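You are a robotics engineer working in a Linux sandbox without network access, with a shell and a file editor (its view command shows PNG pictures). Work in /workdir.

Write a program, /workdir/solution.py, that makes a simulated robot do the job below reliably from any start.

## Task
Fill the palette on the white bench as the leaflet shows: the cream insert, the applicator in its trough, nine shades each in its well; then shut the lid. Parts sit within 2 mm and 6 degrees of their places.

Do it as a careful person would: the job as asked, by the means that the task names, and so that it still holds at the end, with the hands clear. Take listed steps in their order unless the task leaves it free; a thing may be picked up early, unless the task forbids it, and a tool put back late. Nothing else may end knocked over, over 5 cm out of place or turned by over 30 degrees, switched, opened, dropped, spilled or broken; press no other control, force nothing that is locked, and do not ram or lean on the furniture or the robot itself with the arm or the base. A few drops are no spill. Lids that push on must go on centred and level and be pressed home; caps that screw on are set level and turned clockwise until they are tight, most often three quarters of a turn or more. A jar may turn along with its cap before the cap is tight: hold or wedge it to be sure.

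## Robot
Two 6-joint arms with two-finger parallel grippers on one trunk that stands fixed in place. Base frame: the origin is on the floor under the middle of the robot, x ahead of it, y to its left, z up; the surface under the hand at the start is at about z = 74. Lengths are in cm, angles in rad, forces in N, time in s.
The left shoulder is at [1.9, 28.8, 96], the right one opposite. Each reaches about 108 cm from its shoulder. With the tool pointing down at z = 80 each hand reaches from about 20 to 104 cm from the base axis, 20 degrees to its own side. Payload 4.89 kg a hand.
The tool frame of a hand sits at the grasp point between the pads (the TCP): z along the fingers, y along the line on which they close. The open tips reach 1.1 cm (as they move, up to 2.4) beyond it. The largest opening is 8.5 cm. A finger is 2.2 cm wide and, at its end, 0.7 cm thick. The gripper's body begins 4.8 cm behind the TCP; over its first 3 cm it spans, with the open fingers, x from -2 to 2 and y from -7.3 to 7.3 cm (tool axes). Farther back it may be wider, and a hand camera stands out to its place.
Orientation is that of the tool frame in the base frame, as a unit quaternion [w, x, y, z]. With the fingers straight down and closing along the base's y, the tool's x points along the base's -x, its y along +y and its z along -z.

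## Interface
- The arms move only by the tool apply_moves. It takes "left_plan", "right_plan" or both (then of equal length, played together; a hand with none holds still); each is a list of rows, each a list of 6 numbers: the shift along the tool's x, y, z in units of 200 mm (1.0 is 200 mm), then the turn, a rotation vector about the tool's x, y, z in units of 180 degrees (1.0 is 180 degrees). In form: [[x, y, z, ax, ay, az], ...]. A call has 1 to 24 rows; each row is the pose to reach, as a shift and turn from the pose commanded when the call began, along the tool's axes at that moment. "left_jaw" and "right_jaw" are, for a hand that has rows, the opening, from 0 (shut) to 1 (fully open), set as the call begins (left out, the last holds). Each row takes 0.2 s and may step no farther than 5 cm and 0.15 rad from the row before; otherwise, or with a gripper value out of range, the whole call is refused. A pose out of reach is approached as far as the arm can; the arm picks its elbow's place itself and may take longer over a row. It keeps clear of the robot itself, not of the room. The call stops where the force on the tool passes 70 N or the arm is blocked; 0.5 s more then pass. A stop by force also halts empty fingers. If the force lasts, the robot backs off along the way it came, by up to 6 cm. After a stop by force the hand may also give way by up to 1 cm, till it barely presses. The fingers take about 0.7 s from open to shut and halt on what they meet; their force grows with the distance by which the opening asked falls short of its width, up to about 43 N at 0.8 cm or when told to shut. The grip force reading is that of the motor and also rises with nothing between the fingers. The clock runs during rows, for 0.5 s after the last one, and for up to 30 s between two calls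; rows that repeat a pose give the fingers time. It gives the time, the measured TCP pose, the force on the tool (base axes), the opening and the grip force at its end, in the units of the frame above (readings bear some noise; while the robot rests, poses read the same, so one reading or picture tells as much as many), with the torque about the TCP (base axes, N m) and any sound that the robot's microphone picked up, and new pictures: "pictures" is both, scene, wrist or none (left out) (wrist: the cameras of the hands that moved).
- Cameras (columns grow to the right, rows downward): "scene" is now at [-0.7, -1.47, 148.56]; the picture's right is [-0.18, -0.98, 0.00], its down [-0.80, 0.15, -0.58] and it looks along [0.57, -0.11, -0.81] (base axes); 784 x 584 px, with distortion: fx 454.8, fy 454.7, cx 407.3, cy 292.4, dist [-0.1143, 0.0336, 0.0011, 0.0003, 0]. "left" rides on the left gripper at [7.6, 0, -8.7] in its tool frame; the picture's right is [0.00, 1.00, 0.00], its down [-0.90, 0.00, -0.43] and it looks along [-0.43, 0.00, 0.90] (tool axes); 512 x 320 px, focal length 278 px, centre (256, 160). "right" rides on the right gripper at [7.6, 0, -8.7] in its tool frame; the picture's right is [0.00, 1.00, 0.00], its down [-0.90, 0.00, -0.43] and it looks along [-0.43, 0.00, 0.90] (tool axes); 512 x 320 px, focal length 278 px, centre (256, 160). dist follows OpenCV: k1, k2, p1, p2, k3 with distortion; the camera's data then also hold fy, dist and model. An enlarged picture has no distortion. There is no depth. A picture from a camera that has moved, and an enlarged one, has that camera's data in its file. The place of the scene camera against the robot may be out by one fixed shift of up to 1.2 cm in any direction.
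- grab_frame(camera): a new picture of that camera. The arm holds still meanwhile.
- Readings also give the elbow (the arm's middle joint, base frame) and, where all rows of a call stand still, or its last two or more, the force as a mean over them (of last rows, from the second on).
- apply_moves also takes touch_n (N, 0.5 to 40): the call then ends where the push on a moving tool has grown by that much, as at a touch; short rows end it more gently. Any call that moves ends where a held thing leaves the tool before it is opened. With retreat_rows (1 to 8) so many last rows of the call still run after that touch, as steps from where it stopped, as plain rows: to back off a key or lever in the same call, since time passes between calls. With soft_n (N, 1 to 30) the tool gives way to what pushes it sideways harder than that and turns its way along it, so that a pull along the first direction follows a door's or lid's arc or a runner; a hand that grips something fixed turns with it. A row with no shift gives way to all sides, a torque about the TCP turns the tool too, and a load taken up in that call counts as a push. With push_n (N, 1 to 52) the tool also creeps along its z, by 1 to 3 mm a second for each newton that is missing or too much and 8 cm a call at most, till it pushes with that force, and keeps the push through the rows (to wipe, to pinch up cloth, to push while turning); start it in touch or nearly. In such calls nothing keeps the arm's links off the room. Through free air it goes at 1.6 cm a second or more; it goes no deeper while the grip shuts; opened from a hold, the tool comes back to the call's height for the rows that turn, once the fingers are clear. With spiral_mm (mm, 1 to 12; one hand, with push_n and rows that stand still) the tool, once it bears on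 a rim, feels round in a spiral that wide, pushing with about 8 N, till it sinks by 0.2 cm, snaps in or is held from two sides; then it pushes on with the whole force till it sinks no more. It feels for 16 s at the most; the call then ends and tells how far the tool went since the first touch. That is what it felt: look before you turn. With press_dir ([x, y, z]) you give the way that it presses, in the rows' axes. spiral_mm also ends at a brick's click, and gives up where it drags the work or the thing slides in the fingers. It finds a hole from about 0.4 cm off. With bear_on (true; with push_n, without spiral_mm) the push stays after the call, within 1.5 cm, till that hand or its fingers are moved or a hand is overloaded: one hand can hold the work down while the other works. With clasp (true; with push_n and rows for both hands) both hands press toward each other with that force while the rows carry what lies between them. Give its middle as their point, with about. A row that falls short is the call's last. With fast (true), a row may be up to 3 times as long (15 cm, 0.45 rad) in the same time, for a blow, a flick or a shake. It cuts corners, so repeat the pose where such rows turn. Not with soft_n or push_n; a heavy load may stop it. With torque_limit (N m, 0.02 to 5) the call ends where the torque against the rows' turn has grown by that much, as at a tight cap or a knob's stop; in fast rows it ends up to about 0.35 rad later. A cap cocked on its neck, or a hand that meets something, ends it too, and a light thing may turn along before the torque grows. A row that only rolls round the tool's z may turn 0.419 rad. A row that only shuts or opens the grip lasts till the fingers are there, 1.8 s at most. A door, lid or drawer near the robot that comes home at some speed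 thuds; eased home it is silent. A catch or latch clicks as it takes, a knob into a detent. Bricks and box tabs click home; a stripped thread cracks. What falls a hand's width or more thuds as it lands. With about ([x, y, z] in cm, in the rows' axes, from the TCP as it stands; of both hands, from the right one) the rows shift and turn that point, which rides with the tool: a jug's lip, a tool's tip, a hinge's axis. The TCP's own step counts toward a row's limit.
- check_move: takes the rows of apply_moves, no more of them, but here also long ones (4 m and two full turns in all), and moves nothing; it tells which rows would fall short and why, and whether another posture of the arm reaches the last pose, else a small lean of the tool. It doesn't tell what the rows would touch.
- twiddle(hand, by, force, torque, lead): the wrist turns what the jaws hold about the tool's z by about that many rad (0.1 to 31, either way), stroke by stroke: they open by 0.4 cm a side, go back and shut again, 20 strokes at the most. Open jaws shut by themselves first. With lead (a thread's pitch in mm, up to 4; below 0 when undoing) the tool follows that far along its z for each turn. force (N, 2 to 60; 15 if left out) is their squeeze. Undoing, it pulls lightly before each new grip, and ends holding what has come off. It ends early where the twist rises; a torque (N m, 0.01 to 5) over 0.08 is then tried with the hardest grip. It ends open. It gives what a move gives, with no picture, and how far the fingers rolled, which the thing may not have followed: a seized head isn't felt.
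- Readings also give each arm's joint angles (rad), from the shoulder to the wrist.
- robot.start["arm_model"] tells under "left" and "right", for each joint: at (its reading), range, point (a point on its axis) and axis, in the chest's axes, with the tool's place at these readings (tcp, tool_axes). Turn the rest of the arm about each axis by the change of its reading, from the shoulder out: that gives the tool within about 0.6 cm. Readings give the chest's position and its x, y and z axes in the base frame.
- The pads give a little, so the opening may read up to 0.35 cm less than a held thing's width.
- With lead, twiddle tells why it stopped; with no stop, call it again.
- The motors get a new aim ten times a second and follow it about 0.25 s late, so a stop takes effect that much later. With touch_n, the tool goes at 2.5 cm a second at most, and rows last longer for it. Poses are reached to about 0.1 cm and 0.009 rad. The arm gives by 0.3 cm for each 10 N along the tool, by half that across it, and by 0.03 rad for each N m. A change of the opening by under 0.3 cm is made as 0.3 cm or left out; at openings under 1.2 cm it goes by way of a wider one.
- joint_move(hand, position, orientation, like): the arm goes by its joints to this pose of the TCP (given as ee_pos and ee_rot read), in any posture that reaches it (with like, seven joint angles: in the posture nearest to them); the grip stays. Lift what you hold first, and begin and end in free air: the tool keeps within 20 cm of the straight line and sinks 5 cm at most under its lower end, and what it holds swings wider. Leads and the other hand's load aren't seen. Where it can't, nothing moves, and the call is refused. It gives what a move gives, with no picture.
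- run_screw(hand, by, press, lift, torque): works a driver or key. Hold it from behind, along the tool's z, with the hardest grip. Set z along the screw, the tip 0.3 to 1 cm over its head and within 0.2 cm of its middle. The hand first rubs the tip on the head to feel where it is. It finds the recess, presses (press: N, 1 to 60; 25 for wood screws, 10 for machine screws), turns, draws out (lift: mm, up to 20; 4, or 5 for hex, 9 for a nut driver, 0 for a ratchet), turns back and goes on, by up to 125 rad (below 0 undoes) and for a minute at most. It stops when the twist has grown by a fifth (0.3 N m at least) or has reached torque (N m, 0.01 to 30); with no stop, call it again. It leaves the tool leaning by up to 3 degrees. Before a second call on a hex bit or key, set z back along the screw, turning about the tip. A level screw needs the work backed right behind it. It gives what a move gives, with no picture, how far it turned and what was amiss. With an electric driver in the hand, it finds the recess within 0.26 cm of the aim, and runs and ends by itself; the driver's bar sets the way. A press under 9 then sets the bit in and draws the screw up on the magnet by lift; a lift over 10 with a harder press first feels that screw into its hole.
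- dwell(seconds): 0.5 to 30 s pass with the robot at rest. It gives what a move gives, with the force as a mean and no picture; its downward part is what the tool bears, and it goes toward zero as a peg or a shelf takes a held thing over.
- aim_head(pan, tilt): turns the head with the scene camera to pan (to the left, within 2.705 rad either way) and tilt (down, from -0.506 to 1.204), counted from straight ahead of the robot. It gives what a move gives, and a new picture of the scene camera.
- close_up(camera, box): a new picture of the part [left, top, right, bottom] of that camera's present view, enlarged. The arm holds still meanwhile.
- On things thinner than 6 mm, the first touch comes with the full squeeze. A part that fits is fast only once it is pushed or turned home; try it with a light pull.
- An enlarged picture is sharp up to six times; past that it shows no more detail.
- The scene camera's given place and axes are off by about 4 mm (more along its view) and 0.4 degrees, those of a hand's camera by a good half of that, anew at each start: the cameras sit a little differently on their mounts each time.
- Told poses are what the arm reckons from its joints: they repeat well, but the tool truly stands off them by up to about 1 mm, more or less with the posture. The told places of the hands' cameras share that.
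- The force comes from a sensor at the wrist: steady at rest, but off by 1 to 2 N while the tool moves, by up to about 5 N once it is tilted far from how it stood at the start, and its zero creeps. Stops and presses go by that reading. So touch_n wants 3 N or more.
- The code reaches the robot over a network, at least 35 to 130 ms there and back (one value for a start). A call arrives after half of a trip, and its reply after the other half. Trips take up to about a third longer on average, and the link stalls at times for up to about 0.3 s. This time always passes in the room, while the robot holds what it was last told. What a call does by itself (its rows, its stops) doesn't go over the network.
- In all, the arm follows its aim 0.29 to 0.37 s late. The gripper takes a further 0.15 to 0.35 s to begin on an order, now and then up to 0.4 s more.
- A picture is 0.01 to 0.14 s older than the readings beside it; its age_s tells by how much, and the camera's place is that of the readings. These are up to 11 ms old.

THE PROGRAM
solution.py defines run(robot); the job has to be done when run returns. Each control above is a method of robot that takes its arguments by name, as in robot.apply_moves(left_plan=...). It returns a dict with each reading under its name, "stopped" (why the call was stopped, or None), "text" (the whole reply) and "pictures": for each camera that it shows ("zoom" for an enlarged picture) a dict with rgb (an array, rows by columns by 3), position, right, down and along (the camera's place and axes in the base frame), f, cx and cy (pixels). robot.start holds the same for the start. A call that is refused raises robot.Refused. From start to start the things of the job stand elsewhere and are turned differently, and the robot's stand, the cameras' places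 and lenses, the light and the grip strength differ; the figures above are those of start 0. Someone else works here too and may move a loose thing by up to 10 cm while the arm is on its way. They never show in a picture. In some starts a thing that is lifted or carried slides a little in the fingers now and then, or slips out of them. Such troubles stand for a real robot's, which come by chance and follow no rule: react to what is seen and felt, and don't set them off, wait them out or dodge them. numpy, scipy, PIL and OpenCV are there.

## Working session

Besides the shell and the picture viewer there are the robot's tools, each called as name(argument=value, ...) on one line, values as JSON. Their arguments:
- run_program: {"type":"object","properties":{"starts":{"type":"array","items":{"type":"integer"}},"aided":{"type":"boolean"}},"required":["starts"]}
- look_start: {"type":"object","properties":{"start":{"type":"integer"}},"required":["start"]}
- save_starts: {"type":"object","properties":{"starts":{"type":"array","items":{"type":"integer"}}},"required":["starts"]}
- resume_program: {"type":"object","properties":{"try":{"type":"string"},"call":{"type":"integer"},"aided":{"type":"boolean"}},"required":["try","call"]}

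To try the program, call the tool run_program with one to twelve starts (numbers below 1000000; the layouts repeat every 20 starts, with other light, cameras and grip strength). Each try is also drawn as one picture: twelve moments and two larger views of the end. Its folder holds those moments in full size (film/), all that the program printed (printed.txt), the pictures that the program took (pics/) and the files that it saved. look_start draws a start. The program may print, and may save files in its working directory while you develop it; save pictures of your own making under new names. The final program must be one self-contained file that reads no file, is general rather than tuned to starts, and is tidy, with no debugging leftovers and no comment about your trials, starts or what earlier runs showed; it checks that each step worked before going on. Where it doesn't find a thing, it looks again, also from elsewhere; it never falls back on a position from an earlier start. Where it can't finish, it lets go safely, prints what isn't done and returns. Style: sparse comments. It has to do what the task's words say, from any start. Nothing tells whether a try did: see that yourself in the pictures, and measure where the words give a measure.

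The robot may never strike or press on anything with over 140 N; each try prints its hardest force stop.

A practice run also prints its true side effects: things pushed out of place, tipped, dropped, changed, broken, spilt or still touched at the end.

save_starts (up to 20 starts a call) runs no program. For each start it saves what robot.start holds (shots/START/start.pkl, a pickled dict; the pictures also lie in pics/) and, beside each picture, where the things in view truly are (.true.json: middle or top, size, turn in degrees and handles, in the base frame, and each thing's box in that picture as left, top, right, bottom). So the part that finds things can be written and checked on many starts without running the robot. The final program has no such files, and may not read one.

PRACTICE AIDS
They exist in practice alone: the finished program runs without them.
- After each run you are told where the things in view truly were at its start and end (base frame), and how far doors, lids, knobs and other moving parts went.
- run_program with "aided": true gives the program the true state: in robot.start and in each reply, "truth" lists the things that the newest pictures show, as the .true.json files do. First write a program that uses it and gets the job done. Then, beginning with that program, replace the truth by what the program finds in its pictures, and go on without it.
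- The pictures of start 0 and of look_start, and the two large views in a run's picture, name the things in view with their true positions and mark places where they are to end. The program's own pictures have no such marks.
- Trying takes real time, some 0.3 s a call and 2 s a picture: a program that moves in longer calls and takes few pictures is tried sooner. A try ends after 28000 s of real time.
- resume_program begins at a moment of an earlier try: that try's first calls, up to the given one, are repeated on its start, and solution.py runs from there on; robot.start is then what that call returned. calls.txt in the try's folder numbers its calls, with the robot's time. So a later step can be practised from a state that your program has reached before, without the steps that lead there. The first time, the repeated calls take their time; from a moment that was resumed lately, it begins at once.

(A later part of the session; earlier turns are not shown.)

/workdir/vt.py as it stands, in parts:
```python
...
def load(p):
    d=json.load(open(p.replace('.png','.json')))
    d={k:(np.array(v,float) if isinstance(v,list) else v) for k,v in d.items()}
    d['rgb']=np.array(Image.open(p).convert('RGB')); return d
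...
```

run_program(starts=[2,5,6,7,10,15], aided=true)

```text
start 2: the program ran to its end; ended at 150 s after 105 calls; force stops 0; side effects: none; picture: runs/010_start2/film.png
truly, at the start (base frame, cm): papaya palette middle [70.0, -5.7, 74.6], turned -154.0 degrees; nine well insert middle [73.1, -32.1, 75.4], turned -83.0 degrees; square ivory matte pan middle [56.5, 29.0, 75.5], turned -83.0 degrees; round peach metallic pan middle [63.8, -33.3, 75.5], turned -83.0 degrees; square lemon shimmer pan middle [57.0, -27.3, 75.5], turned -83.0 degrees; square pink metallic pan middle [64.1, 16.2, 75.5], turned -83.0 degrees; round coral red matte pan middle [57.3, 22.2, 75.5], turned -83.0 degrees; square marigold satin pan middle [58.7, -40.8, 75.5], turned -83.0 degrees; square lilac matte pan middle [62.4, 29.7, 75.5], turned -83.0 degrees; round berry glitter pan middle [63.0, -26.5, 75.5], turned -83.0 degrees; round cocoa satin pan middle [58.1, 15.5, 75.5], turned -83.0 degrees; sponge applicator middle [72.8, 24.1, 75.6], turned -173.0 degrees; square lagoon matte pan middle [64.7, -40.0, 75.5], turned -83.0 degrees; right eyeshadow tray middle [67.4, -32.8, 74.6], turned -83.0 degrees; round cobalt metallic pan middle [57.9, -34.1, 75.5], turned -83.0 degrees; papaya palette lid middle [75.7, -17.4, 79.7], turned to 140.0 degrees (shut 0.0, open 140.0)
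truly, at the end (base frame, cm): papaya palette middle [70.0, -5.7, 74.6], turned -154.0 degrees; nine well insert middle [73.1, -32.1, 75.4], turned -83.0 degrees; square ivory matte pan middle [56.4, 29.0, 75.5], turned -83.0 degrees; round peach metallic pan middle [63.8, -33.3, 75.5], turned -83.0 degrees; square lemon shimmer pan middle [57.0, -27.3, 75.5], turned -83.0 degrees; square pink metallic pan middle [64.1, 16.2, 75.5], turned -83.0 degrees; round coral red matte pan middle [57.3, 22.2, 75.5], turned -83.0 degrees; square marigold satin pan middle [58.7, -40.8, 75.5], turned -83.0 degrees; square lilac matte pan middle [64.2, 30.8, 75.0], turned -78.0 degrees; round berry glitter pan middle [63.0, -26.5, 75.5], turned -83.0 degrees; round cocoa satin pan middle [58.1, 15.5, 75.5], turned -83.0 degrees; sponge applicator middle [67.5, -0.6, 74.7], turned -64.0 degrees; square lagoon matte pan middle [64.7, -40.0, 75.5], turned -83.0 degrees; round cobalt metallic pan middle [57.9, -34.1, 75.5], turned -83.0 degrees; square fern shimmer pan middle [63.2, 22.9, 75.5], turned -83.0 degrees; right eyeshadow tray middle [67.4, -32.8, 74.6], turned -83.0 degrees
truly, parts that move: papaya palette lid turns from 0 (shut) to 140 (open) degrees: 140 at the start, 140 to 140 on the way, 140 at the end
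square ivory matte pan [56.51, 29.0, 77.69] [0.0, -0.3, 1.0] w 2.55 19.0  []
round coral red matte pan [57.3, 22.24, 77.69] [0.4, -0.2, 0.8] w 2.55 18.9  []
square lilac matte pan [62.47, 29.7, 77.72] [-0.1, -0.1, -0.1] w 2.55 19.2  []
sponge applicator [72.74, 24.1, 77.68] [0.3, -0.2, 0.1] w 0.68 23.1  []
released [67.47, -0.55, 77.81] [0.1, -0.1, 0.7] w 1.4 0.1  []
trough [ 0.01129227  0.0202225  -0.5       ] 90.0 90
leaflet {'name': 'leaflet', 'centre': [97.0, -9.6, 87.3], 'size': [42.0, 19.3, 26.5], 'yaw': -84.0, 'tilt': 0, 'foot_top_z': [74.0, 100.5]}

start 5: the program ran to its end; ended at 153 s after 105 calls; force stops 0; side effects: none; picture: runs/010_start5/film.png
truly, at the start (base frame, cm): papaya palette middle [65.7, -13.0, 74.6], turned 71.0 degrees; nine well insert middle [66.3, -40.0, 75.4], turned -99.0 degrees; square ivory matte pan middle [50.5, 22.4, 75.5], turned -95.0 degrees; round peach metallic pan middle [57.0, -38.6, 75.5], turned -99.0 degrees; square lemon shimmer pan middle [52.1, -31.0, 75.5], turned -99.0 degrees; square pink metallic pan middle [55.3, 8.3, 75.5], turned -95.0 degrees; round coral red matte pan middle [49.9, 15.6, 75.5], turned -95.0 degrees; square marigold satin pan middle [50.0, -44.4, 75.5], turned -99.0 degrees; square lilac matte pan middle [56.4, 21.9, 75.5], turned -95.0 degrees; round berry glitter pan middle [58.0, -31.9, 75.5], turned -99.0 degrees; round cocoa satin pan middle [49.4, 8.8, 75.5], turned -95.0 degrees; sponge applicator middle [65.5, 14.3, 75.6], turned 175.0 degrees; papaya palette lid middle [53.4, -8.8, 79.7], turned to 140.0 degrees (shut 0.0, open 140.0); square fern shimmer pan middle [55.9, 15.1, 75.5], turned -95.0 degrees; left eyeshadow tray middle [59.5,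 14.8, 74.8], turned -95.0 degrees; square lagoon matte pan middle [56.0, -45.3, 75.5], turned -99.0 degrees
truly, at the end (base frame, cm): papaya palette middle [65.7, -13.0, 74.6], turned 71.0 degrees; nine well insert middle [66.3, -40.0, 75.4], turned -99.0 degrees; square ivory matte pan middle [50.5, 22.4, 75.5], turned -95.0 degrees; round peach metallic pan middle [57.0, -38.6, 75.5], turned -99.0 degrees; square lemon shimmer pan middle [52.1, -31.0, 75.5], turned -99.0 degrees; square pink metallic pan middle [55.3, 8.3, 75.5], turned -95.0 degrees; round coral red matte pan middle [49.9, 11.3, 74.6], turned 16.0 degrees; square marigold satin pan middle [50.0, -44.4, 75.5], turned -99.0 degrees; square lilac matte pan middle [56.5, 21.9, 75.5], turned -95.0 degrees; round berry glitter pan middle [58.0, -31.9, 75.5], turned -99.0 degrees; round cocoa satin pan middle [49.3, 8.7, 75.5], turned -95.0 degrees; sponge applicator middle [71.2, -14.8, 74.7], turned 161.0 degrees; square lagoon matte pan middle [56.0, -45.3, 75.5], turned -99.0 degrees; round cobalt metallic pan middle [51.0, -37.7, 75.5], turned -99.0 degrees; right eyeshadow tray middle [60.5, -39.1, 74.6], turned -99.0 degrees
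truly, parts that move: papaya palette lid turns from 0 (shut) to 140 (open) degrees: 140 at the start, 140 to 140 on the way, 140 at the end
square ivory matte pan [50.5, 22.4, 77.72] [-0.2, 0.0, 0.3] w 2.55 19.6  []
round coral red matte pan [49.88, 15.6, 77.75] [0.3, 0.1, 0.5] w 2.55 19.3  []
square lilac matte pan [56.4, 21.92, 77.73] [0.1, -0.3, 0.4] w 2.55 19.0  []
sponge applicator [65.5, 14.34, 77.65] [0.2, -0.2, 0.2] w 0.68 40.4  []
released [71.17, -14.81, 77.78] [0.3, 0.2, 0.2] w 1.4 0.1  []
trough [ 0.08869141 -0.08637484 -0.5       ] 90.0 90
leaflet {'name': 'leaflet', 'centre': [92.5, -17.5, 87.3], 'size': [42.0, 19.3, 26.5], 'yaw': -98.0, 'tilt': 0, 'foot_top_z': [74.0, 100.5]}

start 6: the program ran to its end; ended at 147 s after 105 calls; force stops 0; side effects: none; picture: runs/010_start6/film.png
truly, at the start (base frame, cm): papaya palette middle [50.5, -3.1, 74.6], turned -86.0 degrees; nine well insert middle [54.7, -32.6, 75.4], turned -85.0 degrees; square ivory matte pan middle [39.5, 29.1, 75.5], turned -89.0 degrees; round peach metallic pan middle [45.4, -33.4, 75.5], turned -85.0 degrees; square lemon shimmer pan middle [38.8, -27.1, 75.5], turned -85.0 degrees; square pink metallic pan middle [45.7, 15.7, 75.5], turned -89.0 degrees; round coral red matte pan middle [39.6, 22.3, 75.5], turned -89.0 degrees; square marigold satin pan middle [40.0, -40.7, 75.5], turned -85.0 degrees; square lilac matte pan middle [45.5, 29.3, 75.5], turned -89.0 degrees; round berry glitter pan middle [44.8, -26.6, 75.5], turned -85.0 degrees; round cocoa satin pan middle [39.7, 15.5, 75.5], turned -89.0 degrees; sponge applicator middle [55.3, 22.6, 75.6], turned -179.0 degrees; papaya palette lid middle [63.4, -2.2, 79.7], turned to 140.0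 degrees (shut 0.0, open 140.0); left eyeshadow tray middle [49.2, 22.5, 74.8], turned -89.0 degrees; right eyeshadow tray middle [49.0, -33.1, 74.6], turned -85.0 degrees; square lagoon matte pan middle [46.0, -40.1, 75.5], turned -85.0 degrees
truly, at the end (base frame, cm): papaya palette middle [50.5, -3.1, 74.6], turned -86.0 degrees; nine well insert middle [54.7, -32.6, 75.4], turned -85.0 degrees; square ivory matte pan middle [39.5, 29.1, 75.5], turned -89.0 degrees; round peach metallic pan middle [45.4, -33.4, 75.5], turned -85.0 degrees; square lemon shimmer pan middle [38.8, -27.1, 75.5], turned -85.0 degrees; square pink metallic pan middle [45.7, 15.7, 75.5], turned -89.0 degrees; round coral red matte pan middle [39.6, 22.3, 75.5], turned -89.0 degrees; square marigold satin pan middle [40.0, -40.7, 75.5], turned -85.0 degrees; square lilac matte pan middle [45.6, 29.3, 75.5], turned -89.0 degrees; round berry glitter pan middle [44.8, -26.6, 75.5], turned -85.0 degrees; round cocoa satin pan middle [39.7, 15.5, 75.5], turned -89.0 degrees; sponge applicator middle [44.8, -3.5, 74.7], turned -176.0 degrees; square lagoon matte pan middle [46.0, -40.1, 75.5], turned -85.0 degrees; right eyeshadow tray middle [49.0, -33.1, 74.6], turned -85.0 degrees; round cobalt metallic pan middle [39.4, -33.9, 75.5], turned -85.0 degrees; square fern shimmer pan middle [45.6, 22.5, 75.5], turned -89.0 degrees
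truly, parts that move: papaya palette lid turns from 0 (shut) to 140 (open) degrees: 140 at the start, 140 to 140 on the way, 140 at the end
square ivory matte pan [39.5, 29.1, 77.69] [0.3, -0.1, 0.0] w 2.57 17.2  []
round coral red matte pan [39.63, 22.29, 77.69] [0.4, 0.2, -0.5] w 2.57 17.4  []
square lilac matte pan [45.46, 29.25, 77.68] [0.2, -0.2, -0.6] w 2.57 17.2  []
sponge applicator [55.31, 22.58, 77.64] [-0.1, 0.6, -0.8] w 0.68 34.9  []
released [44.86, -3.57, 77.8] [-0.2, 0.3, -0.1] w 1.4 0.1  []
trough [ 0.00141372 -0.01401768 -0.5       ] -90.0 90
leaflet {'name': 'leaflet', 'centre': [78.6, -11.9, 87.3], 'size': [42.0, 19.3, 26.5], 'yaw': -88.0, 'tilt': 0, 'foot_top_z': [74.0, 100.5]}

start 7: the program ran to its end; ended at 153 s after 105 calls; force stops 0; side effects: none; picture: runs/010_start7/film.png
truly, at the start (base frame, cm): papaya palette middle [58.0, -12.7, 74.6], turned 60.0 degrees; nine well insert middle [62.5, -41.8, 75.4], turned -102.0 degrees; square ivory matte pan middle [48.1, 26.9, 75.5], turned -104.0 degrees; round peach metallic pan middle [53.3, -39.8, 75.5], turned -102.0 degrees; square lemon shimmer pan middle [48.9, -31.9, 75.5], turned -102.0 degrees; square pink metallic pan middle [50.6, 12.2, 75.5], turned -104.0 degrees; round coral red matte pan middle [46.4, 20.3, 75.5], turned -104.0 degrees; square marigold satin pan middle [46.0, -45.2, 75.5], turned -102.0 degrees; square lilac matte pan middle [53.9, 25.4, 75.5], turned -104.0 degrees; round berry glitter pan middle [54.7, -33.2, 75.5], turned -102.0 degrees; round cocoa satin pan middle [44.8, 13.7, 75.5], turned -104.0 degrees; sponge applicator middle [61.7, 16.5, 75.6], turned 166.0 degrees; papaya palette lid middle [46.8, -6.2, 79.7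], turned to 140.0 degrees (shut 0.0, open 140.0); square lagoon matte pan middle [51.8, -46.4, 75.5], turned -102.0 degrees; right eyeshadow tray middle [56.8, -40.6, 74.6], turned -102.0 degrees; round cobalt metallic pan middle [47.4, -38.5, 75.5], turned -102.0 degrees
truly, at the end (base frame, cm): papaya palette middle [58.0, -12.7, 74.6], turned 60.0 degrees; nine well insert middle [62.5, -41.8, 75.4], turned -102.0 degrees; square ivory matte pan middle [48.1, 26.8, 75.5], turned -104.0 degrees; round peach metallic pan middle [53.3, -39.8, 75.5], turned -102.0 degrees; square lemon shimmer pan middle [48.9, -31.9, 75.5], turned -102.0 degrees; square pink metallic pan middle [50.7, 12.2, 75.5], turned -104.0 degrees; round coral red matte pan middle [47.0, 20.9, 75.5], turned -100.0 degrees; square marigold satin pan middle [46.0, -45.2, 75.5], turned -102.0 degrees; square lilac matte pan middle [54.0, 25.4, 75.5], turned -104.0 degrees; round berry glitter pan middle [54.7, -33.2, 75.5], turned -102.0 degrees; round cocoa satin pan middle [44.9, 13.7, 75.5], turned -104.0 degrees; sponge applicator middle [62.9, -15.6, 74.7], turned 150.0 degrees; square lagoon matte pan middle [51.8, -46.4, 75.5], turned -102.0 degrees; round cobalt metallic pan middle [47.4, -38.5, 75.5], turned -102.0 degrees; right eyeshadow tray middle [56.8, -40.6, 74.6], turned -102.0 degrees
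truly, parts that move: papaya palette lid turns from 0 (shut) to 140 (open) degrees: 140 at the start, 140 to 140 on the way, 140 at the end
square ivory matte pan [48.1, 26.88, 77.68] [-0.1, 0.0, 0.4] w 2.57 19.0  []
round coral red matte pan [46.39, 20.21, 77.8] [-0.3, 0.0, 0.4] w 2.57 18.3  []
square lilac matte pan [53.89, 25.35, 77.73] [-0.7, -0.6, 0.1] w 2.57 18.8  []
sponge applicator [61.71, 16.49, 77.65] [-0.3, 0.3, 0.1] w 0.68 28.0  []
released [62.89, -15.58, 77.76] [-0.2, 0.1, -0.2] w 1.4 0.1  []
trough [-0.06147367  0.00647552 -0.5       ] 90.0 90
leaflet {'name': 'leaflet', 'centre': [89.2, -10.0, 87.3], 'size': [42.0, 19.3, 26.5], 'yaw': -88.0, 'tilt': 0, 'foot_top_z': [74.0, 100.5]}

start 10: the program ran to its end; ended at 140 s after 105 calls; force stops 0; side effects: none; picture: runs/010_start10/film.png
truly, at the start (base frame, cm): papaya palette middle [59.5, 4.8, 74.6], turned 111.0 degrees; nine well insert middle [62.9, -27.6, 75.4], turned -89.0 degrees; square ivory matte pan middle [46.6, 41.1, 75.5], turned -95.0 degrees; round peach metallic pan middle [53.5, -27.8, 75.5], turned -89.0 degrees; square lemon shimmer pan middle [47.4, -21.1, 75.5], turned -89.0 degrees; square pink metallic pan middle [51.3, 27.0, 75.5], turned -95.0 degrees; round coral red matte pan middle [46.0, 34.3, 75.5], turned -95.0 degrees; square marigold satin pan middle [47.6, -34.7, 75.5], turned -89.0 degrees; square lilac matte pan middle [52.6, 40.5, 75.5], turned -95.0 degrees; round berry glitter pan middle [53.4, -21.0, 75.5], turned -89.0 degrees; round cocoa satin pan middle [45.3, 27.5, 75.5], turned -95.0 degrees; sponge applicator middle [61.6, 32.8, 75.6], turned 175.0 degrees; square fern shimmer pan middle [51.9, 33.7, 75.5], turned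 -95.0 degrees; right eyeshadow tray middle [57.1, -27.7, 74.6], turned -89.0 degrees; square lagoon matte pan middle [53.6, -34.6, 75.5], turned -89.0 degrees; left eyeshadow tray middle [55.5, 33.4, 74.8], turned -95.0 degrees
truly, at the end (base frame, cm): papaya palette middle [59.5, 4.8, 74.6], turned 111.0 degrees; nine well insert middle [62.9, -27.6, 75.4], turned -89.0 degrees; square ivory matte pan middle [46.7, 41.1, 75.5], turned -95.0 degrees; round peach metallic pan middle [53.5, -27.8, 75.5], turned -89.0 degrees; square lemon shimmer pan middle [47.4, -21.1, 75.5], turned -89.0 degrees; square pink metallic pan middle [51.4, 27.0, 75.5], turned -95.0 degrees; round coral red matte pan middle [46.1, 34.3, 75.5], turned -96.0 degrees; square marigold satin pan middle [47.6, -34.7, 75.5], turned -89.0 degrees; square lilac matte pan middle [52.7, 40.4, 75.5], turned -95.0 degrees; round berry glitter pan middle [53.4, -21.0, 75.5], turned -89.0 degrees; round cocoa satin pan middle [45.4, 27.5, 75.5], turned -95.0 degrees; sponge applicator middle [64.9, 6.7, 74.7], turned 21.0 degrees; square fern shimmer pan middle [52.0, 33.7, 75.5], turned -95.0 degrees; left eyeshadow tray middle [55.6, 33.4, 74.8], turned -95.0 degrees; square lagoon matte pan middle [53.6, -34.6, 75.5], turned -89.0 degrees; round cobalt metallic pan middle [47.5, -27.9, 75.5], turned -89.0 degrees
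truly, parts that move: papaya palette lid turns from 0 (shut) to 140 (open) degrees: 140 at the start, 140 to 140 on the way, 140 at the end
square ivory matte pan [46.59, 41.08, 77.68] [-0.2, -0.3, 0.2] w 2.57 17.7  []
round coral red matte pan [45.96, 34.28, 77.7] [0.1, -0.1, 1.1] w 2.57 17.5  []
square lilac matte pan [52.58, 40.51, 77.66] [0.2, -0.2, 0.5] w 2.57 17.6  []
sponge applicator [61.57, 32.78, 77.67] [-0.4, -0.2, 0.5] w 0.68 23.5  []
released [64.81, 6.83, 77.76] [-0.4, -0.4, 0.2] w 1.39 0.1  []
trough [-0.16138412 -0.02223341 -0.5       ] -90.0 90
leaflet {'name': 'leaflet', 'centre': [86.2, 1.2, 87.3], 'size': [42.0, 19.3, 26.5], 'yaw': -88.0, 'tilt': 0, 'foot_top_z': [74.0, 100.5]}

start 15: the program ran to its end; ended at 145 s after 105 calls; force stops 0; side effects: none; picture: runs/010_start15/film.png
truly, at the start (base frame, cm): papaya palette middle [56.7, -2.5, 74.6], turned -62.0 degrees; nine well insert middle [68.0, -32.5, 75.4], turned -92.0 degrees; square ivory matte pan middle [52.7, 35.0, 75.5], turned -91.0 degrees; round peach metallic pan middle [58.6, -32.2, 75.5], turned -92.0 degrees; square lemon shimmer pan middle [52.8, -25.3, 75.5], turned -92.0 degrees; square pink metallic pan middle [58.3, 21.3, 75.5], turned -91.0 degrees; round coral red matte pan middle [52.5, 28.2, 75.5], turned -91.0 degrees; square marigold satin pan middle [52.5, -38.9, 75.5], turned -92.0 degrees; square lilac matte pan middle [58.7, 34.9, 75.5], turned -91.0 degrees; round berry glitter pan middle [58.8, -25.5, 75.5], turned -92.0 degrees; round cocoa satin pan middle [52.3, 21.4, 75.5], turned -91.0 degrees; sponge applicator middle [68.2, 27.8, 75.6], turned 179.0 degrees; papaya palette lid middle [68.1, 3.5, 79.7], turned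 to 140.0 degrees (shut 0.0, open 140.0); square lagoon matte pan middle [58.5, -39.0, 75.5], turned -92.0 degrees; square fern shimmer pan middle [58.5, 28.1, 75.5], turned -91.0 degrees; left eyeshadow tray middle [62.1, 28.0, 74.8], turned -91.0 degrees
truly, at the end (base frame, cm): papaya palette middle [56.7, -2.5, 74.6], turned -62.0 degrees; nine well insert middle [68.0, -32.5, 75.4], turned -92.0 degrees; round peach metallic pan middle [58.6, -32.2, 75.5], turned -92.0 degrees; square lemon shimmer pan middle [52.8, -25.3, 75.5], turned -92.0 degrees; square pink metallic pan middle [58.3, 21.3, 75.5], turned -91.0 degrees; round coral red matte pan middle [55.0, 12.6, 74.5], turned -66.0 degrees; square marigold satin pan middle [52.5, -38.9, 75.5], turned -92.0 degrees; square lilac matte pan middle [58.6, 34.9, 75.5], turned -91.0 degrees; round berry glitter pan middle [58.8, -25.5, 75.5], turned -92.0 degrees; round cocoa satin pan middle [52.3, 21.4, 75.5], turned -91.0 degrees; sponge applicator middle [51.6, -5.1, 74.7], turned 28.0 degrees; square lagoon matte pan middle [58.5, -39.0, 75.5], turned -92.0 degrees; square fern shimmer pan middle [58.5, 28.1, 75.5], turned -91.0 degrees; round cobalt metallic pan middle [52.6, -32.1, 75.5], turned -92.0 degrees; left eyeshadow tray middle [62.1, 28.0, 74.8], turned -91.0 degrees; right eyeshadow tray middle [62.2, -32.3, 74.6], turned -92.0 degrees
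truly, parts that move: papaya palette lid turns from 0 (shut) to 140 (open) degrees: 140 at the start, 140 to 140 on the way, 140 at the end
square ivory matte pan [52.72, 35.04, 77.67] [-0.3, 0.1, 0.9] w 2.56 17.1  []
round coral red matte pan [52.52, 28.2, 77.72] [-0.2, 0.2, 0.7] w 2.56 16.9  []
square lilac matte pan [58.68, 34.93, 77.73] [-0.1, 0.3, 0.3] w 2.56 17.4  []
sponge applicator [68.18, 27.83, 77.67] [-0.5, 0.7, 0.8] w 0.68 35.9  []
released [51.64, -5.11, 77.79] [-0.1, 0.5, 0.6] w 1.4 0.0  []
trough [-0.09864123 -0.02365879 -0.5       ] 90.0 90
leaflet {'name': 'leaflet', 'centre': [91.6, -1.3, 87.3], 'size': [42.0, 19.3, 26.5], 'yaw': -79.0, 'tilt': 0, 'foot_top_z': [74.0, 100.5]}
```

```bash
cd /workdir && ls && ls runs && cat explib.py && cat vt.py && cat truth.py && cat mont.py
```

```text
ba.py
ba2.py
explib.py
fix0.npy
layouts.txt
mont.py
pics
runs
shots
solution.py
start0
truth.py
vt.py
002_start0
003_start0
004_start0
005_start0
006_start0
007_start1
008_start1
008_start4
009_start0
010_start10
010_start15
010_start2
010_start5
010_start6
010_start7
import numpy as np, pickle
from scipy.spatial.transform import Rotation as Rot
def Rq(q): return Rot.from_quat([q[1],q[2],q[3],q[0]]).as_matrix()
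def Rdown(yaw):
    return Rot.from_euler('z',yaw).as_matrix()@np.diag([-1.,1,-1])
class Arm:
    def __init__(s,robot,name):
        s.r=robot; s.n=name
        s.p=np.array(robot.start[name+'_ee_pos'],float); s.R=Rq(robot.start[name+'_ee_rot'])
        s.last=robot.start
    def go(s,p,R=None,jaw=None,step=4.5,rstep=0.14,hold=0,**kw):
        p=np.array(p,float); R=s.R if R is None else R
        while True:
            d=s.R.T@(p-s.p); rv=Rot.from_matrix(s.R.T@R).as_rotvec()
            n=max(1,int(np.ceil(max(np.linalg.norm(d)/step,np.linalg.norm(rv)/rstep))))
            m=min(n,24-hold)
            rows=[list(d*k/n/20)+list(rv*k/n/np.pi) for k in range(1,m+1)]
            if m==n: rows+= [rows[-1]]*hold
            a={s.n+'_plan':rows}
            if jaw is not None: a[s.n+'_jaw']=jaw
            r=s.r.apply_moves(**a,**kw); s.last=r
            s.p=s.p+s.R@d*m/n; s.R=s.R@Rot.from_rotvec(rv*m/n).as_matrix()
            if r['stopped']:
                s.p=np.array(r[s.n+'_ee_pos']); s.R=Rq(r[s.n+'_ee_rot']); return r
            if m==n: return r
def boxat(A,P,half):
    cam=A.p+A.R@np.array([7.6,0,-8.7]); ax=A.R@np.array([[0,1,0],[-.9026,0,-.4305],[-.4305,0,.9026]]).T
    q=ax.T@(np.array(P)-cam); u=256+278.3*q[0]/q[2]; v=160+278.3*q[1]/q[2]; h=half*278.3/q[2]
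    b=[u-h*1.6,v-h,u+h*1.6,v+h]
    return [int(max(0,b[0])),int(max(0,b[1])),int(min(512,b[2])),int(min(320,b[3]))]
log=[]
def snap(A,P,half,tag):
    r=A.r.close_up(camera=A.n,box=boxat(A,P,half)); p=r['pictures']['zoom']
    log.append(dict(tag=tag,pic=p,pos=A.last[A.n+'_ee_pos'],rot=A.last[A.n+'_ee_rot']))
    pickle.dump(log,open('log.pkl','wb'))
def say(A,tag):
    r=A.last;n=A.n; print(tag,r[n+'_ee_pos'],r[n+'_contact_force'],'w',r[n+'_gripper_width'],r[n+'_grip_force'],(r['stopped'] or '')[:70],[l for l in r['text'].split('\n') if 'sound' in l or 'heard' in l])
import numpy as np, cv2, json
from PIL import Image
def load(p):
    d=json.load(open(p.replace('.png','.json')))
    d={k:(np.array(v,float) if isinstance(v,list) else v) for k,v in d.items()}
    d['rgb']=np.array(Image.open(p).convert('RGB')); return d
def proj(c,P,half=0.0):
    Q=np.asarray(P,float)-c['position']
    x=Q@c['right']/(Q@c['along']); y=Q@c['down']/(Q@c['along'])
    if 'dist' in c:
        k1,k2,p1,p2,k3=c['dist']; r2=x*x+y*y; g=1+r2*(k1+r2*(k2+r2*k3))
        x,y=x*g+2*p1*x*y+p2*(r2+2*x*x), y*g+p1*(r2+2*y*y)+2*p2*x*y
    return np.stack([c['f']*x+c['cx']-half,c.get('fy',c['f'])*y+c['cy']-half],-1)
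def rect(c,cen,yaw,z,hw,hh,ppc,half=0.5):
    u=np.array([np.cos(yaw),np.sin(yaw),0]); v=np.array([-np.sin(yaw),np.cos(yaw),0])
    a=(np.arange(int(2*hw*ppc))+.5)/ppc-hw; b=hh-(np.arange(int(2*hh*ppc))+.5)/ppc
    P=np.array([cen[0],cen[1],z])+a[None,:,None]*u+b[:,None,None]*v
    m=proj(c,P,half).astype(np.float32)
    return cv2.remap(c['rgb'],m[...,0],m[...,1],cv2.INTER_LINEAR),a,b
def peaks(x,prof,thr):
    g=np.linalg.norm(np.gradient(prof,axis=0),axis=1); out=[]
    for i in range(1,len(g)-1):
        if g[i]>thr and g[i]>=g[i-1] and g[i]>g[i+1]:
            d=0.5*(g[i-1]-g[i+1])/(g[i-1]-2*g[i]+g[i+1]); out.append((round(x[i]+d*(x[1]-x[0]),3),int(g[i])))
    return out
import json, numpy as np
def things(s):
    t=[]
    for c in ('scene','left','right'): t+=json.load(open(f'shots/{s%20}/pics/000_{c}.true.json'))['things']
    return {o['name']:o for o in t}
import sys
from PIL import Image, ImageDraw
import os
def mont(files,out,cols=2,scale=1.0):
    ims=[Image.open(f).convert('RGB') for f in files]
    ims=[i.resize((int(i.width*scale),int(i.height*scale)),Image.LANCZOS) for i in ims]
    w=max(i.width for i in ims); h=max(i.height for i in ims)
    W=Image.new('RGB',(w*cols,h*((len(ims)+cols-1)//cols)))
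    for k,i in enumerate(ims):
        ImageDraw.Draw(i).text((2,2),os.path.basename(files[k]),fill=(0,255,0))
        W.paste(i,((k%cols)*w,(k//cols)*h))
    W.save(out)
if __name__=='__main__':
    mont(sys.argv[4:],sys.argv[1],int(sys.argv[2]),float(sys.argv[3]))
```

```bash
cd /workdir && cat solution.py && cat ba2.py
```

```text
import numpy as np, pickle
from scipy.spatial.transform import Rotation as Rot
def Rq(q): return Rot.from_quat([q[1],q[2],q[3],q[0]]).as_matrix()
def Rdown(yaw):
    return Rot.from_euler('z',yaw).as_matrix()@np.diag([-1.,1,-1])
class Arm:
    def __init__(s,robot,name):
        s.r=robot; s.n=name
        s.p=np.array(robot.start[name+'_ee_pos'],float); s.R=Rq(robot.start[name+'_ee_rot'])
        s.last=robot.start
    def go(s,p,R=None,jaw=None,step=4.5,rstep=0.14,hold=0,**kw):
        p=np.array(p,float); R=s.R if R is None else R
        while True:
            d=s.R.T@(p-s.p); rv=Rot.from_matrix(s.R.T@R).as_rotvec()
            n=max(1,int(np.ceil(max(np.linalg.norm(d)/step,np.linalg.norm(rv)/rstep))))
            m=min(n,24-hold)
            rows=[list(d*k/n/20)+list(rv*k/n/np.pi) for k in range(1,m+1)]
            if m==n: rows+= [rows[-1]]*hold
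            a={s.n+'_plan':rows}
            if jaw is not None: a[s.n+'_jaw']=jaw
            r=s.r.apply_moves(**a,**kw); s.last=r
            s.p=s.p+s.R@d*m/n; s.R=s.R@Rot.from_rotvec(rv*m/n).as_matrix()
            if r['stopped']:
                s.p=np.array(r[s.n+'_ee_pos']); s.R=Rq(r[s.n+'_ee_rot']); return r
            if m==n: return r
def boxat(A,P,half):
    cam=A.p+A.R@np.array([7.6,0,-8.7]); ax=A.R@np.array([[0,1,0],[-.9026,0,-.4305],[-.4305,0,.9026]]).T
    q=ax.T@(np.array(P)-cam); u=256+278.3*q[0]/q[2]; v=160+278.3*q[1]/q[2]; h=half*278.3/q[2]
    b=[u-h*1.6,v-h,u+h*1.6,v+h]
    return [int(max(0,b[0])),int(max(0,b[1])),int(min(512,b[2])),int(min(320,b[3]))]
log=[]
def snap(A,P,half,tag):
    r=A.r.close_up(camera=A.n,box=boxat(A,P,half)); p=r['pictures']['zoom']
    log.append(dict(tag=tag,pic=p,pos=A.last[A.n+'_ee_pos'],rot=A.last[A.n+'_ee_rot']))

def say(A,tag):
    r=A.last;n=A.n; print(tag,r[n+'_ee_pos'],r[n+'_contact_force'],'w',r[n+'_gripper_width'],r[n+'_grip_force'],(r['stopped'] or '')[:70],[l for l in r['text'].split('\n') if 'sound' in l or 'heard' in l])
def tip(w): return np.interp(w,[0,.8,1.7,2.6,3.4,4.3,5.1,6.8,8.5],[2.39,2.42,2.43,2.39,2.31,2.19,2.07,1.66,1.08])
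TR={}
def shot(A,cam,box,tag):
    r=A.r.close_up(camera=cam,box=box) if box else A.r.grab_frame(camera=cam)
    p=list(r['pictures'].values())[0]
    for o in r.get('truth',[]): TR.setdefault(o['name'],o)
    log.append(dict(tag=tag,cam=cam,pic=p,pos=A.last[A.n+'_ee_pos'],rot=A.last[A.n+'_ee_rot'],w=A.last[A.n+'_gripper_width']))
def near(yaw,per): return (yaw+per/2)%per-per/2
def run(robot):
    for o in robot.start['truth']: TR[o['name']]=o
    L=Arm(robot,'left'); R=Arm(robot,'right'); Z=np.array([0,0,1.])
    L.go([55,42,114]); R.go([55,-48,114])
    shot(L,'scene',None,'scene')
    for b in ([130,150,450,420],[350,150,670,420],[280,50,500,215]): shot(L,'scene',b,'scene')
    pal=TR['papaya palette']; c=np.array(pal['centre'])+Z*.6; py=np.radians(pal['yaw']); y0=near(py,np.pi/2)
    for A,names,park in ((R,['round peach metallic pan','square lemon shimmer pan'][1:0],[55,-48,114]),(L,['square ivory matte pan','round coral red matte pan','square lilac matte pan'],[55,42,114])):
        mid=np.mean([o['centre'] for n,o in TR.items() if ('pan' in n or 'inse' in n or 'appl' in n) and (o['centre'][1]>c[1])==(A is L)],0)
        A.go([mid[0]-2,mid[1],100],Rdown(0)); shot(A,A.n,None,'tray')
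        A.go(c+Z*22,Rdown(y0)); shot(A,A.n,None,'palhigh')
        for dy,z in ((0,13),(1.3,14),(-1.3,14)):
            A.go(c+Z*z,Rdown(y0+dy),hold=2); shot(A,A.n,boxat(A,c,8.5),'cal')
        A.go(c+Z*22,Rdown(0))
        if A is R:
            for n in ('round peach metallic pan','square marigold satin pan'):
                o=TR[n]; p=np.array(o['centre']); p[2]=75.65; D=Rdown(near(np.radians(o['yaw']),np.pi/2))
                A.go(p+Z*22,D,jaw=.42); A.go(p+Z*8,hold=2); shot(A,A.n,boxat(A,p,2.2),'look '+n); A.go(p+Z*22)
        for n in names+(['sponge applicator'] if A is L else []):
            o=TR[n]; p=np.array(o['centre']); app='appl' in n; p[2]=75.62 if app else 75.65
            yaw=near(np.radians(o['yaw'])+np.pi/2,np.pi) if app else near(np.radians(o['yaw']),np.pi/2); D=Rdown(yaw); X=D@[-1,0,0]; h=6 if app else 2.2
            A.go(p+Z*15,D,jaw=.3 if app else .42)
            A.go(p+Z*8+X*(2 if app else 5),hold=2); shot(A,A.n,boxat(A,p,h),'look '+n)
            A.go(p+Z*3.5,hold=2); shot(A,A.n,boxat(A,p,h),'pre '+n)
            g=p+Z*(2.4-.36); A.go(g,hold=1); A.go(g,jaw=(.3 if app else 2.2)/8.5,hold=3); say(A,n)
            A.go(g+Z*13); A.go(c+Z*15,Rdown(y0)); A.go(c+Z*7.5,hold=2); shot(A,A.n,boxat(A,A.p-Z*2,h+.6),'held '+n)
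            if app:
                V=np.array([-np.sin(py),np.cos(py),0]); t=c-V*5.7; A.go(t+Z*7.5,Rdown(near(py,np.pi))); A.go(t+Z*2.6,hold=2); shot(A,A.n,boxat(A,t,7),'hover '+n)
                A.go(A.p,jaw=1.4/8.5,hold=3); say(A,'released'); A.go(t+Z*9,jaw=.8,hold=2); shot(A,A.n,boxat(A,t,7),'placed '+n)
                r=robot.grab_frame(camera='left'); a=[o for o in r['truth'] if 'appl' in o['name']][0]; print('trough',(np.array(a['centre'])-t)@np.array([[V[1],-V[0],0],V,Z]).T,a['yaw']-pal['yaw'],a['tilt'])
                A.go(t+Z*20)
            else:
                A.go(c+Z*15); A.go(g+Z*13,D); A.go(g+Z*.06,hold=1); A.go(A.p,jaw=.42,hold=2); A.go(g+Z*13)
        A.go(park,Rdown(0),jaw=1)
    pickle.dump((log,TR),open('log.pkl','wb')); print('leaflet',TR.get('leaflet'))
from ba import *
from vt import peaks
fix=np.array([.2707,.2141,-.2268,-.007,.0029,-.0002])
def rect(p,cen,yaw,hw,hh,ppc):
    a=(np.arange(int(2*hw*ppc))+.5)/ppc-hw; b=(np.arange(int(2*hh*ppc))+.5)/ppc-hh
    R=R2(yaw); P=np.array(cen)+a[None,:,None]*R[:,0]+b[:,None,None]*R[:,1]
    m=proj(p,fix,P).astype(np.float32); return cv2.remap(p['rgb'],m[...,0],m[...,1],cv2.INTER_CUBIC).astype(float),a,b,(cam(p,fix)[1]-cen)@R
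f=lambda L:[(float(p),q) for p,q in L]
for l in log:
    p=l['pic']
    if l['tag']=='palette':
        im,a,b,c=rect(p,[48,-8.3,75.2],np.radians(-126.8),7,8,50); ch=(im[...,0:1]-im[...,2:3])
        print('cam',c.round(1)); print(' u',f(peaks(a,ch[300:500].mean(0),7))); print(' ut',f(peaks(a,ch[100:125].mean(0),7))); print(' v',f(peaks(b,ch[:,250:450].mean(1),7)))
    if l['tag'] in('marigold','peach'):
        im,a,b,c=rect(p,[44.42,-41.92,75.65] if l['tag']=='marigold' else [50.5,-35.1,75.65],np.radians(-90.2),1.8,1.8,100)
        print(l['tag'],c.round(1)); print(' u',f(peaks(a,im[170:190].mean(0),5))); print(' v',f(peaks(b,im[:,170:190].mean(1),5)))
```

```bash
cd /workdir && cat > dump10.py <<'E'
import pickle,sys,numpy as np
from PIL import Image, ImageDraw
s=int(sys.argv[1]); sel=sys.argv[2].split(','); cols=int(sys.argv[3]); sc=float(sys.argv[4])
log,TR=pickle.load(open(f'runs/010_start{s}/log.pkl','rb'))
L=[l for l in log if any(l['tag'].startswith(k) for k in sel)]
ims=[]
for l in L:
    im=Image.fromarray(l['pic']['rgb']); im=im.resize((int(im.width*sc),int(im.height*sc)),Image.LANCZOS); ImageDraw.Draw(im).text((2,2),l['cam']+' '+l['tag'],fill=(0,255,0)); ims.append(im)
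w=max(i.width for i in ims); h=max(i.height for i in ims)
W=Image.new('RGB',(w*cols,h*((len(ims)+cols-1)//cols)))
for k,i in enumerate(ims): W.paste(i,((k%cols)*w,(k//cols)*h))
W.save('pics/m.png'); print(W.size,len(ims))
E
python3 dump10.py 15 scene 2 0.9; cp pics/m.png pics/m1.png; python3 dump10.py 15 tray,palhigh,cal,look,pre,held,hover,placed 4 0.75; ls runs/010_start15 runs/010_start15/film; cat runs/010_start15/printed.txt
```

```text
(1410, 1052) 4
(1536, 1680) 26
runs/010_start15:
calls.txt
film
film.png
log.pkl
pics
printed.txt
solution.py

runs/010_start15/film:
00_0s.png
01_9s.png
02_20s.png
03_39s.png
04_50s.png
05_62s.png
06_74s.png
07_86s.png
08_98s.png
09_118s.png
10_131s.png
11_145s.png
square ivory matte pan [52.72, 35.04, 77.67] [-0.3, 0.1, 0.9] w 2.56 17.1  []
round coral red matte pan [52.52, 28.2, 77.72] [-0.2, 0.2, 0.7] w 2.56 16.9  []
square lilac matte pan [58.68, 34.93, 77.73] [-0.1, 0.3, 0.3] w 2.56 17.4  []
sponge applicator [68.18, 27.83, 77.67] [-0.5, 0.7, 0.8] w 0.68 35.9  []
released [51.64, -5.11, 77.79] [-0.1, 0.5, 0.6] w 1.4 0.0  []
trough [-0.09864123 -0.02365879 -0.5       ] 90.0 90
leaflet {'name': 'leaflet', 'centre': [91.6, -1.3, 87.3], 'size': [42.0, 19.3, 26.5], 'yaw': -79.0, 'tilt': 0, 'foot_top_z': [74.0, 100.5]}
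```

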